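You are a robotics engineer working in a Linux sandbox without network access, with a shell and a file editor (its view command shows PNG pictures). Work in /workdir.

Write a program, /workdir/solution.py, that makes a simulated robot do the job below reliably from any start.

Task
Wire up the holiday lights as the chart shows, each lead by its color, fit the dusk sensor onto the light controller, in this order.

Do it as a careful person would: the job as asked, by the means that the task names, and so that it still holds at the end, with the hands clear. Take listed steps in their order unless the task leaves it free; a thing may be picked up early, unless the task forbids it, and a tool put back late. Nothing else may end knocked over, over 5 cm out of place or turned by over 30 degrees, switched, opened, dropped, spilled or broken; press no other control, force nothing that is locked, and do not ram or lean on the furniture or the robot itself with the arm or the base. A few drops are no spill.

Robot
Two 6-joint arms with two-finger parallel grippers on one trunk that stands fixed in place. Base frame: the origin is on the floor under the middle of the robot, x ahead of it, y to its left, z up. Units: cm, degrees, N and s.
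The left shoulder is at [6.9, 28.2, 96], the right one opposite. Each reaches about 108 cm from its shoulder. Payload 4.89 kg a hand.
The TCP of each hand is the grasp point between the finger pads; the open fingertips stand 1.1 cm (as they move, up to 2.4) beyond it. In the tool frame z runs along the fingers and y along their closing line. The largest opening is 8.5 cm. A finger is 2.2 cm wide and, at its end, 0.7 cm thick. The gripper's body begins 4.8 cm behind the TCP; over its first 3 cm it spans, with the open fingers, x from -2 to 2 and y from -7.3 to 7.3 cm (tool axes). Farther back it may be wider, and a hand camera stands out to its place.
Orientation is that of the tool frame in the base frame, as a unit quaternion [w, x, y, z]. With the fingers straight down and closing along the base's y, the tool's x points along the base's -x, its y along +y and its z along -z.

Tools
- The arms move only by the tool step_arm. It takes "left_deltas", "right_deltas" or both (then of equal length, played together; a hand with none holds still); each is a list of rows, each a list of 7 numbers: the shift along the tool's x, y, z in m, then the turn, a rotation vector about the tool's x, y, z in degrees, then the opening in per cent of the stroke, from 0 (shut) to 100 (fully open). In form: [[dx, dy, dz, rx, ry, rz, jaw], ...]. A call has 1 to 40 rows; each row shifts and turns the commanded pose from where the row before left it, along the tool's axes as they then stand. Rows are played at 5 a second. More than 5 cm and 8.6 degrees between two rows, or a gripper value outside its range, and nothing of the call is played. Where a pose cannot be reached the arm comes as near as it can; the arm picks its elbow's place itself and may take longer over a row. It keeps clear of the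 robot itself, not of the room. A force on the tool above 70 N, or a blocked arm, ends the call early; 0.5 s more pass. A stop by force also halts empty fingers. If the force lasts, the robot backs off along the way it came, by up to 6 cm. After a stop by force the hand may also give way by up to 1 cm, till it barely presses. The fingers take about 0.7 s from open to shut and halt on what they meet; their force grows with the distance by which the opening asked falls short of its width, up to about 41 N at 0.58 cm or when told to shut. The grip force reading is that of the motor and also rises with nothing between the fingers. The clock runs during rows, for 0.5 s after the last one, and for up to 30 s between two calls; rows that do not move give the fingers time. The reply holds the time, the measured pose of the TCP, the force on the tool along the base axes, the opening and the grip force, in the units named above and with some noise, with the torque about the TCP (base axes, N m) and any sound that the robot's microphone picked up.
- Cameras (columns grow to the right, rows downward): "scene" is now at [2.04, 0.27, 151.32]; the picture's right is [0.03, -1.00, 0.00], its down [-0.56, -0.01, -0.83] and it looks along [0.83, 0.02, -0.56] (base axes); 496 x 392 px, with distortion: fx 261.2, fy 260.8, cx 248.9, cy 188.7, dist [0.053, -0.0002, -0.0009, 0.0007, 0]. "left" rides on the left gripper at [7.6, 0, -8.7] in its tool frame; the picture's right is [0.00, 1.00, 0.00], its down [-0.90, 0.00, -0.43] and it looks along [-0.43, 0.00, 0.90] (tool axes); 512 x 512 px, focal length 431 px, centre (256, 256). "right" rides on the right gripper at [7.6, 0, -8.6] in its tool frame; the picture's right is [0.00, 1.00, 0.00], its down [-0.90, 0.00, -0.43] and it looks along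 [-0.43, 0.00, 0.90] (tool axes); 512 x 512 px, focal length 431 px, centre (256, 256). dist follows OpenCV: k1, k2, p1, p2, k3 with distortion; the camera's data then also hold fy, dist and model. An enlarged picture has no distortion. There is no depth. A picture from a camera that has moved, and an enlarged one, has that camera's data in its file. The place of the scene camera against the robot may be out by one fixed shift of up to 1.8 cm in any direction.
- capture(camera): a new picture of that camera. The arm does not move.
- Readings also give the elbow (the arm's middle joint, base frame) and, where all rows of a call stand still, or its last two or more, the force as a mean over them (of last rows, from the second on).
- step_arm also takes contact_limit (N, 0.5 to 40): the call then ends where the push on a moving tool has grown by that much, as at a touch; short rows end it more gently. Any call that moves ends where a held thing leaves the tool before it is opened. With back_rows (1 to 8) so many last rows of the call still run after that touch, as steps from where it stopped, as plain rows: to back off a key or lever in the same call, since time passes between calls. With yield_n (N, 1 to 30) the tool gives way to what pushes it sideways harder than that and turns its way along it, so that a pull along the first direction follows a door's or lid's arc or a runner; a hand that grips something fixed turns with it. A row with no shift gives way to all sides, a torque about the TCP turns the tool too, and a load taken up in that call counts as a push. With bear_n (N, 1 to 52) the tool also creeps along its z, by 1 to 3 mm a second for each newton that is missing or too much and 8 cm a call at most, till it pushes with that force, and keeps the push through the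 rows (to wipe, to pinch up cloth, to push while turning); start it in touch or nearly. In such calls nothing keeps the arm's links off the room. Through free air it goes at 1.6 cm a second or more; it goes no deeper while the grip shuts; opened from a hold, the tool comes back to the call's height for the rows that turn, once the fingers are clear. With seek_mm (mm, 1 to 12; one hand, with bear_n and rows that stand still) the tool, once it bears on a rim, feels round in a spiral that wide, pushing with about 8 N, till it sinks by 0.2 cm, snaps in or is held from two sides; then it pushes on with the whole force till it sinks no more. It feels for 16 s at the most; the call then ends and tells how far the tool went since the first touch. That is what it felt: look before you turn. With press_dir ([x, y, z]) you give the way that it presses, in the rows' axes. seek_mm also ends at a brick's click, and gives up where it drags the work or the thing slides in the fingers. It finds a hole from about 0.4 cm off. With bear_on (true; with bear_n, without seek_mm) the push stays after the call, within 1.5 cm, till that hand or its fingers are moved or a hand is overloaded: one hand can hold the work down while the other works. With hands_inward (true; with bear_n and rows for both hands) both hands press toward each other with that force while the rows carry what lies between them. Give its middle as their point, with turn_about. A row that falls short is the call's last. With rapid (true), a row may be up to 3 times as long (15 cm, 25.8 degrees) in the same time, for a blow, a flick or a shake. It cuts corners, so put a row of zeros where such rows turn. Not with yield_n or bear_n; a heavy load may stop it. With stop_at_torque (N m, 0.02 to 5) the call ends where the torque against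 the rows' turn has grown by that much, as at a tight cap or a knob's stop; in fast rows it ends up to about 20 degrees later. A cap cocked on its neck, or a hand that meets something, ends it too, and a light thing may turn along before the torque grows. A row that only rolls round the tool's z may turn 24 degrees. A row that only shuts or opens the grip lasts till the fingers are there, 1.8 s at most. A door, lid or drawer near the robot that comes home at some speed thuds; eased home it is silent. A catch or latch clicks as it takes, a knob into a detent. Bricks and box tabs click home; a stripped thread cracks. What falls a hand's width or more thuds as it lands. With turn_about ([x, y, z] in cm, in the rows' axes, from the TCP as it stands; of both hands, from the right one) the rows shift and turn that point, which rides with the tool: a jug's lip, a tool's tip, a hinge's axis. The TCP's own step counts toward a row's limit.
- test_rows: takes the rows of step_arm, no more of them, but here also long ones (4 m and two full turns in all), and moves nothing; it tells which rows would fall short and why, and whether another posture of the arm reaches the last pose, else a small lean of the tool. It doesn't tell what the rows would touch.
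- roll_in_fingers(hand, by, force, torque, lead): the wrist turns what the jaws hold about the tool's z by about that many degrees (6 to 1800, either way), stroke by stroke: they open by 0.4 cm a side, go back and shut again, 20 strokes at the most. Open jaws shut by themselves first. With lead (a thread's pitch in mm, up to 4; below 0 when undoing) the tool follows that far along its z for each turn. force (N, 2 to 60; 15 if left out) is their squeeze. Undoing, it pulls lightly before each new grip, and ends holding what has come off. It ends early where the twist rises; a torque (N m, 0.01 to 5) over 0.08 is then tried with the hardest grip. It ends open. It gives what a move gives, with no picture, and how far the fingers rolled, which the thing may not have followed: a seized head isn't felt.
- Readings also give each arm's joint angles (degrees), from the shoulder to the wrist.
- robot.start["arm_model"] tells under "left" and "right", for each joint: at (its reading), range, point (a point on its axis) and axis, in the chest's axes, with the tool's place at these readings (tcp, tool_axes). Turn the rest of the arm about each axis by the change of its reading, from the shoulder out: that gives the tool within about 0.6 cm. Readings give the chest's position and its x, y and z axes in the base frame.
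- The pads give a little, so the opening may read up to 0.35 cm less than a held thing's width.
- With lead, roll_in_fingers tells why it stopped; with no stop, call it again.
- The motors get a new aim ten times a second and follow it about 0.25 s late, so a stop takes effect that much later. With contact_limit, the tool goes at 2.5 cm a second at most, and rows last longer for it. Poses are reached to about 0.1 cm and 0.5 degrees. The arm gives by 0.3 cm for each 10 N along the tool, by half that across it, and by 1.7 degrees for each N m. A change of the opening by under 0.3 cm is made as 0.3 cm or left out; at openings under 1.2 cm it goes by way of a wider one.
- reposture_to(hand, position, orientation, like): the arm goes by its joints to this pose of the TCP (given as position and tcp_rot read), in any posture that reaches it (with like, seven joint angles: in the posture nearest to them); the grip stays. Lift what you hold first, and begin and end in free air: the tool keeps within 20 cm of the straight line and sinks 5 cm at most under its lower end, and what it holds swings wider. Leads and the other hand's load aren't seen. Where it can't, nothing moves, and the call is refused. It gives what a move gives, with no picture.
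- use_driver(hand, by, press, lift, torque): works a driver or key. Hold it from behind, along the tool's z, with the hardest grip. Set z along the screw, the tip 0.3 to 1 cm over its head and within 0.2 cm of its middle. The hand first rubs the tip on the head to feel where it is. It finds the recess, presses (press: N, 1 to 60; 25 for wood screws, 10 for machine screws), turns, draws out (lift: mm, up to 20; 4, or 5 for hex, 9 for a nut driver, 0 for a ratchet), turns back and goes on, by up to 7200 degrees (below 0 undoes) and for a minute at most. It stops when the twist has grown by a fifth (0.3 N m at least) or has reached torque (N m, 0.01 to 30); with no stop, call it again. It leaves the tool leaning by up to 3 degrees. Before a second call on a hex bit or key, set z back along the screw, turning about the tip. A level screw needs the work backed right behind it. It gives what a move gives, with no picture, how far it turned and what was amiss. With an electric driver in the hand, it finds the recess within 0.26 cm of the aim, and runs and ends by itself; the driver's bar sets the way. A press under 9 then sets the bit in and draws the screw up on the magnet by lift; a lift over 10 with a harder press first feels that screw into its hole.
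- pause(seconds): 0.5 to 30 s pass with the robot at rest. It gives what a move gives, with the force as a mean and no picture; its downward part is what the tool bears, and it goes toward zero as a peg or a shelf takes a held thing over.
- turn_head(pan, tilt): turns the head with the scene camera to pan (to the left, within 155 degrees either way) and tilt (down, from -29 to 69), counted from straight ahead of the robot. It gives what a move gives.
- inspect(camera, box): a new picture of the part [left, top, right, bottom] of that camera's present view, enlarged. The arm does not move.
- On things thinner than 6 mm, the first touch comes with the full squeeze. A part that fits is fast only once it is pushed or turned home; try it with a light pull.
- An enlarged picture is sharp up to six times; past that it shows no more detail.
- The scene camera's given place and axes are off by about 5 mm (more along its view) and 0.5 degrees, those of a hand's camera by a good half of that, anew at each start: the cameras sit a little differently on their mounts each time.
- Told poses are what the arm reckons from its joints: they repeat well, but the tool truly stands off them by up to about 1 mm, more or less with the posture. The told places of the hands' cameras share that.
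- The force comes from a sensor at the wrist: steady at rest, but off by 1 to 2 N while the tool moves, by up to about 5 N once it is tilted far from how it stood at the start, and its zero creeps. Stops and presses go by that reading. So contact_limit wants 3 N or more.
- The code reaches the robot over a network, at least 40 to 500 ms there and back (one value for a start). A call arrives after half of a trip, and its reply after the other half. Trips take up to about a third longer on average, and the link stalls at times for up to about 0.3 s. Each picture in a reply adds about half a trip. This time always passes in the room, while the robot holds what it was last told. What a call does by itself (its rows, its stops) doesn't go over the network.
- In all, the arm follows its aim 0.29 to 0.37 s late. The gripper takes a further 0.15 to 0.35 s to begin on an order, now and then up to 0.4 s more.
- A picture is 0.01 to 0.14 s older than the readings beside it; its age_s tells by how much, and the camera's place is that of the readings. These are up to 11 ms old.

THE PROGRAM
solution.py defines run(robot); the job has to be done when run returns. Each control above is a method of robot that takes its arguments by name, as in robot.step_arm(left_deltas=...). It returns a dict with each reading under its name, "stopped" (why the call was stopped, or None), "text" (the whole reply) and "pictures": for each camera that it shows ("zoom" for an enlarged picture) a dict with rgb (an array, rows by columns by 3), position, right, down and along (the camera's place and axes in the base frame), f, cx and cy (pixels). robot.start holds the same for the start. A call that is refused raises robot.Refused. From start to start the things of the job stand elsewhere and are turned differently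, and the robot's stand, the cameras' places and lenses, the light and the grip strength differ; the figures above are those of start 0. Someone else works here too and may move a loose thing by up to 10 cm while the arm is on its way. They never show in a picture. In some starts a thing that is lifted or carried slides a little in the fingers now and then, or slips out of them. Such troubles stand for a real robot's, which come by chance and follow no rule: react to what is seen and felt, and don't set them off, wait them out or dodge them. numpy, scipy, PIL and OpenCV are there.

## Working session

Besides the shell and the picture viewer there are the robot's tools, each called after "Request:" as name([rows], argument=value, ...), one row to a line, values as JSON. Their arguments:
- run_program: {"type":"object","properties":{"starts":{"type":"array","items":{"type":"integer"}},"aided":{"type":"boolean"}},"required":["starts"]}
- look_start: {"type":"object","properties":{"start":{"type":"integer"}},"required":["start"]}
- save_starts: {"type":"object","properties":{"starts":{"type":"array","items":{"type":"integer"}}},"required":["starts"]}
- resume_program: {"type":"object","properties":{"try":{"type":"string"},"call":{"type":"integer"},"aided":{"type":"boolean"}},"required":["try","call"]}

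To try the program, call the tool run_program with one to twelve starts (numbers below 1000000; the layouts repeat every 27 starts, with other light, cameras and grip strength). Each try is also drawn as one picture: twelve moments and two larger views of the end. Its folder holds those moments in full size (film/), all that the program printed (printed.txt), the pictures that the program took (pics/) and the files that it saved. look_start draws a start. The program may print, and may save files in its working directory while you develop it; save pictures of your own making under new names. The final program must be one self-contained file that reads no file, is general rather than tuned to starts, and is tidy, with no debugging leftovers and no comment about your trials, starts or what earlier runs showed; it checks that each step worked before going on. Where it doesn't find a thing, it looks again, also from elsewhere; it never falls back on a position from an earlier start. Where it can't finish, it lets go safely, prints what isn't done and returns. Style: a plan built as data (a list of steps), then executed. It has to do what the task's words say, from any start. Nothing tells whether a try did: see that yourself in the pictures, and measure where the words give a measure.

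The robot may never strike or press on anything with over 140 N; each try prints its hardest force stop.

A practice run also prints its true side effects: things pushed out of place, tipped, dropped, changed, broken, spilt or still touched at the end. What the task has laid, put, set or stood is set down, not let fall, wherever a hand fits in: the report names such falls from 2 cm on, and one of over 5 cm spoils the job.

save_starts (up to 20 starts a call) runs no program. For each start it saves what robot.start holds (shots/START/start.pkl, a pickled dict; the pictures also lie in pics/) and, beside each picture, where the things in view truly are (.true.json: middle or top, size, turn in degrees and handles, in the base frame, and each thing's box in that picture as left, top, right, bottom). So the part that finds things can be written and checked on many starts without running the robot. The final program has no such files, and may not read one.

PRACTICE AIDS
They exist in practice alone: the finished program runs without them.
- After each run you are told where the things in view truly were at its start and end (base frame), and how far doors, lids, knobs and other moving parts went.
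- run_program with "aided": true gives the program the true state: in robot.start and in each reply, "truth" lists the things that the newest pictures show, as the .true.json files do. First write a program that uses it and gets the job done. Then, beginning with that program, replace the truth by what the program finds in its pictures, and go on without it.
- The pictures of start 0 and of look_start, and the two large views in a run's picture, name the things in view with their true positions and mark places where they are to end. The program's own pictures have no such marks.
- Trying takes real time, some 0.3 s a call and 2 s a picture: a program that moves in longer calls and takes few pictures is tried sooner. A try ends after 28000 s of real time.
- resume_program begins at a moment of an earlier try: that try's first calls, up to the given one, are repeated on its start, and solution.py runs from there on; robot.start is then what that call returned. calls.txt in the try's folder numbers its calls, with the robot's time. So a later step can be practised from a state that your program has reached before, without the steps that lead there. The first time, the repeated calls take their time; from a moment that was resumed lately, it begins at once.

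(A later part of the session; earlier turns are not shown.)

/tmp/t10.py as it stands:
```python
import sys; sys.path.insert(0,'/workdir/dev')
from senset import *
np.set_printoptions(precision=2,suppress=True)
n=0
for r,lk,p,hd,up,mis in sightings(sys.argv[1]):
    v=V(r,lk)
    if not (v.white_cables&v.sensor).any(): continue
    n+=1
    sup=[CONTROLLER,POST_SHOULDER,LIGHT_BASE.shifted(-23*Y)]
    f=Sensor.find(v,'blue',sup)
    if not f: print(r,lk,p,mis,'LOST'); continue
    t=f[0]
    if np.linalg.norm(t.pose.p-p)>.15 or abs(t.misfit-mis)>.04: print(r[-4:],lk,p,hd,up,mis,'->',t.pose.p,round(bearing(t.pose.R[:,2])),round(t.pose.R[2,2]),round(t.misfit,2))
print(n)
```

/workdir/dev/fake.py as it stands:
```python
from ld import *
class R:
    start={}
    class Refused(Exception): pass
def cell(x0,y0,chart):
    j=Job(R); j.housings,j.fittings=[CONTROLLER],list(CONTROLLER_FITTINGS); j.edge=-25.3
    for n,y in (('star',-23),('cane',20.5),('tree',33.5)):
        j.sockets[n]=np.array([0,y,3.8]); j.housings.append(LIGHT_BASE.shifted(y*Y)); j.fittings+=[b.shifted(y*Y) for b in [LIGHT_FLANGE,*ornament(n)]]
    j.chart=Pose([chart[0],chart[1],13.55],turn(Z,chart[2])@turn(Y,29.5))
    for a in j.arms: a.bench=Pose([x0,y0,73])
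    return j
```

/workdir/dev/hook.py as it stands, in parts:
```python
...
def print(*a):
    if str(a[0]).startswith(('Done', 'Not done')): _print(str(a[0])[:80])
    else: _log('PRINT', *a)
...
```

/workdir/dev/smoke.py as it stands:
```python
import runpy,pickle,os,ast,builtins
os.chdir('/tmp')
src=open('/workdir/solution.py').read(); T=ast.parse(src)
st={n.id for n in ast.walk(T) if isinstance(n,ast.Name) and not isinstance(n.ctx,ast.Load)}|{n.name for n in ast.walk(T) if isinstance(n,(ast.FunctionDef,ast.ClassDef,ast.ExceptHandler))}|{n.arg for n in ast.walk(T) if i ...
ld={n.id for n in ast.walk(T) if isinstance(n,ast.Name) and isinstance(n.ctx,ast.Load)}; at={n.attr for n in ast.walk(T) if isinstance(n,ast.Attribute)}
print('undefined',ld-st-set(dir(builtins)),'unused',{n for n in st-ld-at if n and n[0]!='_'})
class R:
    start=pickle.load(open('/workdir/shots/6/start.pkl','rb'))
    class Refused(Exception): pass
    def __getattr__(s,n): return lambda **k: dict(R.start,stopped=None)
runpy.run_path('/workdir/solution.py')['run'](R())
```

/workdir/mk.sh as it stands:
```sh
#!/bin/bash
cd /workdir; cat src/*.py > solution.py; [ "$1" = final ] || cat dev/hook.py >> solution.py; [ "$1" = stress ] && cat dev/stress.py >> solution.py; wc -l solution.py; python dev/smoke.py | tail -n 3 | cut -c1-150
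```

Request:
run_program(starts=[1136,1143,1144,1148,1150,1151,1324,1326,1328,1331,1341,1343])

```text
start 1136: the program ran to its end; ended at 1291 s after 463 calls; force stops 0; side effects: none; picture: runs/037_start1136/film.png
truly, at the start (base frame, cm): red lead middle [66.8, -3.1, 73.3]; red plug middle [76.3, 7.0, 73.7], turned -90.0 degrees; red plug middle [76.4, -13.0, 73.7], turned -90.0 degrees; white lead middle [58.8, 20.0, 73.0]; white plug middle [63.2, 33.1, 73.7], turned -65.0 degrees; white plug middle [71.6, 15.0, 73.7], turned -65.0 degrees; black lead middle [65.3, -25.9, 73.3]; black plug middle [77.3, -19.1, 73.7], turned -107.0 degrees; black plug middle [71.5, -38.2, 73.7], turned -107.0 degrees; light controller middle [88.0, 0.0, 77.2], turned -90.0 degrees; dusk sensor middle [91.0, -34.6, 74.4], turned 161.0 degrees
truly, at the end (base frame, cm): red lead middle [73.9, 19.4, 74.9]; red plug middle [81.6, 33.5, 76.8], turned -90.0 degrees; red plug middle [81.6, 6.0, 76.8], turned -91.0 degrees; white lead middle [73.9, -13.4, 74.6]; white plug middle [81.5, -23.0, 76.7], turned -90.0 degrees; black lead middle [74.7, 9.2, 74.9]; black plug middle [81.6, 20.5, 76.8], turned -90.0 degrees; light controller middle [88.0, 0.0, 77.2], turned -90.0 degrees
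Done.

start 1143: the program ran to its end; ended at 1373 s after 361 calls; force stops 0; side effects: none; picture: runs/037_start1143/film.png
truly, at the start (base frame, cm): red lead middle [66.4, 9.0, 73.3]; red plug middle [78.4, 15.8, 73.7], turned -107.0 degrees; red plug middle [72.6, -3.3, 73.7], turned -107.0 degrees; white lead middle [64.3, 18.8, 73.4]; white plug middle [72.6, 29.9, 73.7], turned -83.0 degrees; white plug middle [75.1, 10.0, 73.7], turned -84.0 degrees; black lead middle [66.2, -24.3, 73.3]; black plug middle [73.0, -12.3, 73.7], turned -76.0 degrees; black plug middle [77.9, -31.7, 73.7], turned -76.0 degrees; light controller middle [88.0, 5.0, 77.2], turned -90.0 degrees
truly, at the end (base frame, cm): red lead middle [73.9, 24.5, 75.1]; red plug middle [81.6, 38.5, 76.8], turned -89.0 degrees; red plug middle [81.6, 11.0, 76.8], turned -91.0 degrees; white lead middle [74.0, -9.0, 74.7]; white plug middle [81.6, -18.0, 76.8], turned -90.0 degrees; white plug middle [81.6, 5.0, 76.8], turned -89.0 degrees; black lead middle [74.7, 14.2, 74.8]; black plug middle [81.6, -1.0, 76.8], turned -91.0 degrees; black plug middle [81.6, 25.5, 76.8], turned -90.0 degrees; light controller middle [88.0, 5.0, 77.2], turned -90.0 degrees
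Not done: fit the dusk sensor

start 1144: the program ran to its end; ended at 940 s after 435 calls; force stops 0; side effects: hl sensor tipped; picture: runs/037_start1144/film.png
truly, at the start (base frame, cm): red lead middle [62.5, 3.7, 73.3]; red plug middle [66.7, 16.9, 73.7], turned -64.0 degrees; red plug middle [75.5, -1.1, 73.7], turned -64.0 degrees; white lead middle [65.3, 39.1, 73.3]; white plug middle [78.4, 43.5, 73.7], turned -118.0 degrees; white plug middle [69.0, 25.8, 73.7], turned -118.0 degrees; black lead middle [73.7, -29.4, 73.3]; black plug middle [77.9, -16.2, 73.7], turned -64.0 degrees; black plug middle [86.7, -34.2, 73.7], turned -64.0 degrees; light controller middle [88.0, 5.0, 77.2], turned -90.0 degrees; dusk sensor middle [76.5, -29.0, 74.4], turned -117.0 degrees
truly, at the end (base frame, cm): red lead middle [73.9, 24.6, 75.1]; white lead middle [73.9, -8.6, 75.0]; white plug middle [81.5, -18.0, 76.8], turned -90.0 degrees; black lead middle [74.8, 14.2, 74.8]; black plug middle [81.6, -1.0, 76.8], turned -91.0 degrees; light controller middle [88.0, 5.0, 77.2], turned -90.0 degrees
Not done: fit the dusk sensor

start 1148: the program ran to its end; ended at 1222 s after 474 calls; force stops 0; side effects: none; picture: runs/037_start1148/film.png
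truly, at the start (base frame, cm): red lead middle [63.9, -7.6, 73.3]; red plug middle [77.2, -3.8, 73.7], turned -120.0 degrees; red plug middle [67.1, -21.1, 73.7], turned -120.0 degrees; white lead middle [60.8, 18.5, 73.2]; white plug middle [71.6, 27.2, 73.7], turned -97.0 degrees; white plug middle [69.0, 7.3, 73.7], turned -97.0 degrees; black lead middle [62.3, -38.4, 73.3]; black plug middle [70.6, -27.4, 73.7], turned -83.0 degrees; black plug middle [72.9, -47.3, 73.7], turned -83.0 degrees; light controller middle [88.0, -10.0, 77.2], turned -90.0 degrees
truly, at the end (base frame, cm): red lead middle [73.9, 9.5, 75.0]; red plug middle [81.6, 23.5, 76.8], turned -89.0 degrees; white lead middle [78.0, -18.2, 77.7]; white plug middle [81.6, -32.9, 76.8], turned -92.0 degrees; black lead middle [74.9, -0.8, 74.6]; light controller middle [88.0, -10.0, 77.2], turned -90.0 degrees
Done.

start 1150: the program ran to its end; ended at 962 s after 388 calls; force stops 0; side effects: none; picture: runs/037_start1150/film.png
truly, at the start (base frame, cm): red lead middle [62.6, -3.8, 73.3]; red plug middle [71.4, 6.9, 73.7], turned -86.0 degrees; red plug middle [72.9, -13.0, 73.7], turned -86.0 degrees; white lead middle [63.7, 26.9, 73.3]; white plug middle [72.8, 37.3, 73.7], turned -88.0 degrees; white plug middle [73.7, 17.3, 73.7], turned -87.0 degrees; black lead middle [64.7, -21.8, 73.3]; black plug middle [79.0, -17.5, 73.7], turned -123.0 degrees; black plug middle [68.1, -34.2, 73.7], turned -123.0 degrees; light controller middle [88.0, 0.0, 77.2], turned -90.0 degrees; dusk sensor middle [75.6, -24.4, 74.4], turned -155.0 degrees
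truly, at the end (base frame, cm): red lead middle [73.8, 19.5, 75.0]; red plug middle [81.6, 33.5, 76.8], turned -90.0 degrees; white lead middle [74.3, -14.0, 74.9]; white plug middle [81.5, -23.0, 76.7], turned -90.0 degrees; black lead middle [74.5, 8.8, 75.0]; light controller middle [88.0, 0.0, 77.2], turned -90.0 degrees
Done.

start 1151: the program ran to its end; ended at 1125 s after 449 calls; force stops 0; side effects: none; picture: runs/037_start1151/film.png
truly, at the start (base frame, cm): red lead middle [73.8, 4.8, 73.3]; red plug middle [84.0, 14.1, 73.7], turned -94.0 degrees; red plug middle [82.7, -5.8, 73.7], turned -94.0 degrees; white lead middle [68.0, 34.1, 73.3]; white plug middle [80.3, 40.5, 73.7], turned -109.0 degrees; white plug middle [73.9, 21.6, 73.7], turned -109.0 degrees; black lead middle [75.4, -31.2, 73.3]; black plug middle [79.6, -18.0, 73.7], turned -64.0 degrees; black plug middle [88.3, -36.0, 73.7], turned -64.0 degrees; light controller middle [93.0, 5.0, 77.2], turned -90.0 degrees
truly, at the end (base frame, cm): red lead middle [78.8, 24.5, 75.1]; white lead middle [80.2, -4.8, 76.7]; white plug middle [86.6, -18.0, 76.8], turned -91.0 degrees; black lead middle [79.6, 14.1, 74.8]; black plug middle [86.5, -1.0, 76.8], turned -91.0 degrees; light controller middle [93.0, 5.0, 77.2], turned -90.0 degrees
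Not done: fit the dusk sensor

start 1324: the program ran to its end; ended at 1079 s after 423 calls; force stops 0; side effects: none; picture: runs/037_start1324/film.png
truly, at the start (base frame, cm): red lead middle [66.7, -1.3, 73.3]; red plug middle [74.3, 10.3, 73.7], turned -80.0 degrees; red plug middle [77.9, -9.4, 73.7], turned -80.0 degrees; white lead middle [61.3, 28.2, 73.3]; white plug middle [69.6, 39.1, 73.7], turned -84.0 degrees; white plug middle [71.9, 19.3, 73.7], turned -84.0 degrees; black lead middle [64.7, -25.9, 73.3]; black plug middle [76.8, -19.4, 73.7], turned -108.0 degrees; black plug middle [70.6, -38.4, 73.7], turned -108.0 degrees; light controller middle [88.0, 0.0, 77.2], turned -90.0 degrees
truly, at the end (base frame, cm): red lead middle [73.9, 19.5, 75.1]; red plug middle [81.6, 33.5, 76.8], turned -90.0 degrees; white lead middle [74.1, -13.7, 75.0]; white plug middle [81.5, -23.0, 76.8], turned -91.0 degrees; white plug middle [81.6, -0.1, 76.8], turned -89.0 degrees; black lead middle [74.8, 9.1, 74.8]; black plug middle [81.6, -6.0, 76.8], turned -91.0 degrees; black plug middle [81.6, 20.5, 76.8], turned -90.0 degrees; light controller middle [88.0, 0.0, 77.2], turned -90.0 degrees
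Done.

start 1326: the program ran to its end; ended at 1161 s after 468 calls; force stops 0; side effects: none; picture: runs/037_start1326/film.png
truly, at the start (base frame, cm): red lead middle [63.2, -1.3, 73.3]; red plug middle [73.7, 6.1, 73.7], turned -97.0 degrees; red plug middle [71.2, -13.8, 73.7], turned -97.0 degrees; white lead middle [65.1, 27.1, 73.3]; white plug middle [77.6, 33.1, 73.7], turned -111.0 degrees; white plug middle [70.5, 14.3, 73.7], turned -111.0 degrees; black lead middle [57.6, -26.0, 72.7]; black plug middle [62.8, -13.2, 73.7], turned -69.0 degrees; black plug middle [70.1, -31.9, 73.7], turned -69.0 degrees; light controller middle [88.0, 0.0, 77.2], turned -90.0 degrees; dusk sensor middle [77.6, -23.9, 74.4], turned 126.0 degrees
truly, at the end (base frame, cm): red lead middle [73.9, 20.3, 74.8]; red plug middle [81.6, 33.4, 76.8], turned -89.0 degrees; red plug middle [81.5, 6.0, 76.8], turned -91.0 degrees; white lead middle [73.3, -13.3, 75.3]; white plug middle [81.5, -23.0, 76.7], turned -90.0 degrees; white plug middle [81.5, -0.1, 76.7], turned -89.0 degrees; black lead middle [74.8, 8.6, 74.6]; black plug middle [81.6, -6.0, 76.8], turned -91.0 degrees; black plug middle [81.5, 20.5, 76.7], turned -90.0 degrees; light controller middle [88.0, 0.0, 77.2], turned -90.0 degrees
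Done.

start 1328: the program ran to its end; ended at 1665 s after 596 calls; force stops 0; side effects: hl sensor tipped; picture: runs/037_start1328/film.png
truly, at the start (base frame, cm): red lead middle [66.5, -5.6, 73.3]; red plug middle [73.1, 6.5, 73.7], turned -75.0 degrees; red plug middle [78.3, -12.8, 73.7], turned -75.0 degrees; white lead middle [65.2, 19.4, 73.3]; white plug middle [68.4, 32.8, 73.7], turned -60.0 degrees; white plug middle [78.5, 15.6, 73.7], turned -60.0 degrees; black lead middle [71.0, -28.3, 73.3]; black plug middle [79.4, -17.2, 73.7], turned -83.0 degrees; black plug middle [81.7, -37.1, 73.7], turned -83.0 degrees; light controller middle [88.0, 0.0, 77.2], turned -90.0 degrees
truly, at the end (base frame, cm): red lead middle [73.9, 19.3, 75.0]; white lead middle [75.4, -14.4, 74.6]; white plug middle [81.5, -23.0, 76.7], turned -90.0 degrees; black lead middle [75.4, 7.7, 74.4]; black plug middle [81.5, -6.1, 76.7], turned -89.0 degrees; light controller middle [88.0, 0.0, 77.2], turned -90.0 degrees
Not done: fit the dusk sensor

start 1331: the program ran to its end; ended at 1359 s after 517 calls; force stops 0; side effects: hl sensor tipped; picture: runs/037_start1331/film.png
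truly, at the start (base frame, cm): red lead middle [69.1, 6.3, 73.3]; red plug middle [81.3, 12.8, 73.7], turned -108.0 degrees; red plug middle [75.0, -6.2, 73.7], turned -108.0 degrees; white lead middle [68.4, 27.9, 73.3]; white plug middle [74.1, 40.5, 73.7], turned -71.0 degrees; white plug middle [80.7, 21.6, 73.7], turned -71.0 degrees; black lead middle [79.0, -21.6, 73.3]; black plug middle [86.4, -10.0, 73.7], turned -79.0 degrees; black plug middle [90.3, -29.6, 73.7], turned -79.0 degrees; light controller middle [93.0, 5.0, 77.2], turned -90.0 degrees; dusk sensor middle [83.3, -17.4, 74.4], turned 81.0 degrees
truly, at the end (base frame, cm): red lead middle [78.9, 24.5, 75.0]; red plug middle [86.6, 11.0, 76.8], turned -91.0 degrees; white lead middle [81.8, -3.4, 76.6]; white plug middle [86.6, -18.0, 76.8], turned -91.0 degrees; white plug middle [86.6, 4.9, 76.8], turned -90.0 degrees; black lead middle [79.9, 14.1, 74.6]; black plug middle [86.6, -1.0, 76.8], turned -91.0 degrees; black plug middle [86.6, 25.5, 76.8], turned -90.0 degrees; light controller middle [93.0, 5.0, 77.2], turned -90.0 degrees
Not done: fit the dusk sensor

start 1341: the program ran to its end; ended at 650 s after 274 calls; force stops 0; side effects: none; picture: runs/037_start1341/film.png
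truly, at the start (base frame, cm): red lead middle [67.7, -21.1, 73.3]; red plug middle [77.6, -11.4, 73.7], turned -92.0 degrees; red plug middle [76.9, -31.4, 73.7], turned -92.0 degrees; white lead middle [68.8, 11.6, 73.3]; white plug middle [78.0, 22.0, 73.7], turned -88.0 degrees; white plug middle [78.8, 2.0, 73.7], turned -88.0 degrees; black lead middle [72.2, -47.3, 73.3]; black plug middle [80.0, -35.8, 73.7], turned -81.0 degrees; black plug middle [83.3, -55.6, 73.7], turned -80.0 degrees; light controller middle [88.0, -20.0, 77.2], turned -90.0 degrees
truly, at the end (base frame, cm): red lead middle [74.0, -0.5, 74.7]; red plug middle [81.5, 13.5, 76.7], turned -90.0 degrees; white lead middle [74.6, -34.1, 74.8]; white plug middle [81.5, -42.9, 76.8], turned -92.0 degrees; white plug middle [81.6, -20.0, 76.8], turned -89.0 degrees; black lead middle [74.5, -10.8, 74.6]; black plug middle [81.5, -26.0, 76.8], turned -91.0 degrees; light controller middle [88.0, -20.0, 77.2], turned -90.0 degrees
Done.

start 1343: the program ran to its end; ended at 1108 s after 451 calls; force stops 0; side effects: none; picture: runs/037_start1343/film.png
truly, at the start (base frame, cm): red lead middle [72.3, 11.7, 73.3]; red plug middle [85.0, 17.3, 73.7], turned -113.0 degrees; red plug middle [77.3, -1.2, 73.7], turned -113.0 degrees; white lead middle [71.0, 34.0, 73.3]; white plug middle [78.6, 45.5, 73.7], turned -80.0 degrees; white plug middle [82.2, 25.8, 73.7], turned -80.0 degrees; black lead middle [68.1, -23.4, 73.3]; black plug middle [74.1, -10.9, 73.7], turned -72.0 degrees; black plug middle [80.2, -29.9, 73.7], turned -72.0 degrees; light controller middle [93.0, 5.0, 77.2], turned -90.0 degrees
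truly, at the end (base frame, cm): red lead middle [78.9, 24.5, 75.0]; white lead middle [77.8, -6.9, 74.9]; white plug middle [86.5, -18.0, 76.7], turned -90.0 degrees; white plug middle [86.6, 5.0, 76.8], turned -90.0 degrees; black lead middle [79.7, 14.2, 75.0]; black plug middle [86.6, -1.0, 76.8], turned -91.0 degrees; black plug middle [86.4, 25.5, 76.8], turned -90.0 degrees; light controller middle [93.0, 5.0, 77.2], turned -90.0 degrees
Done.
```

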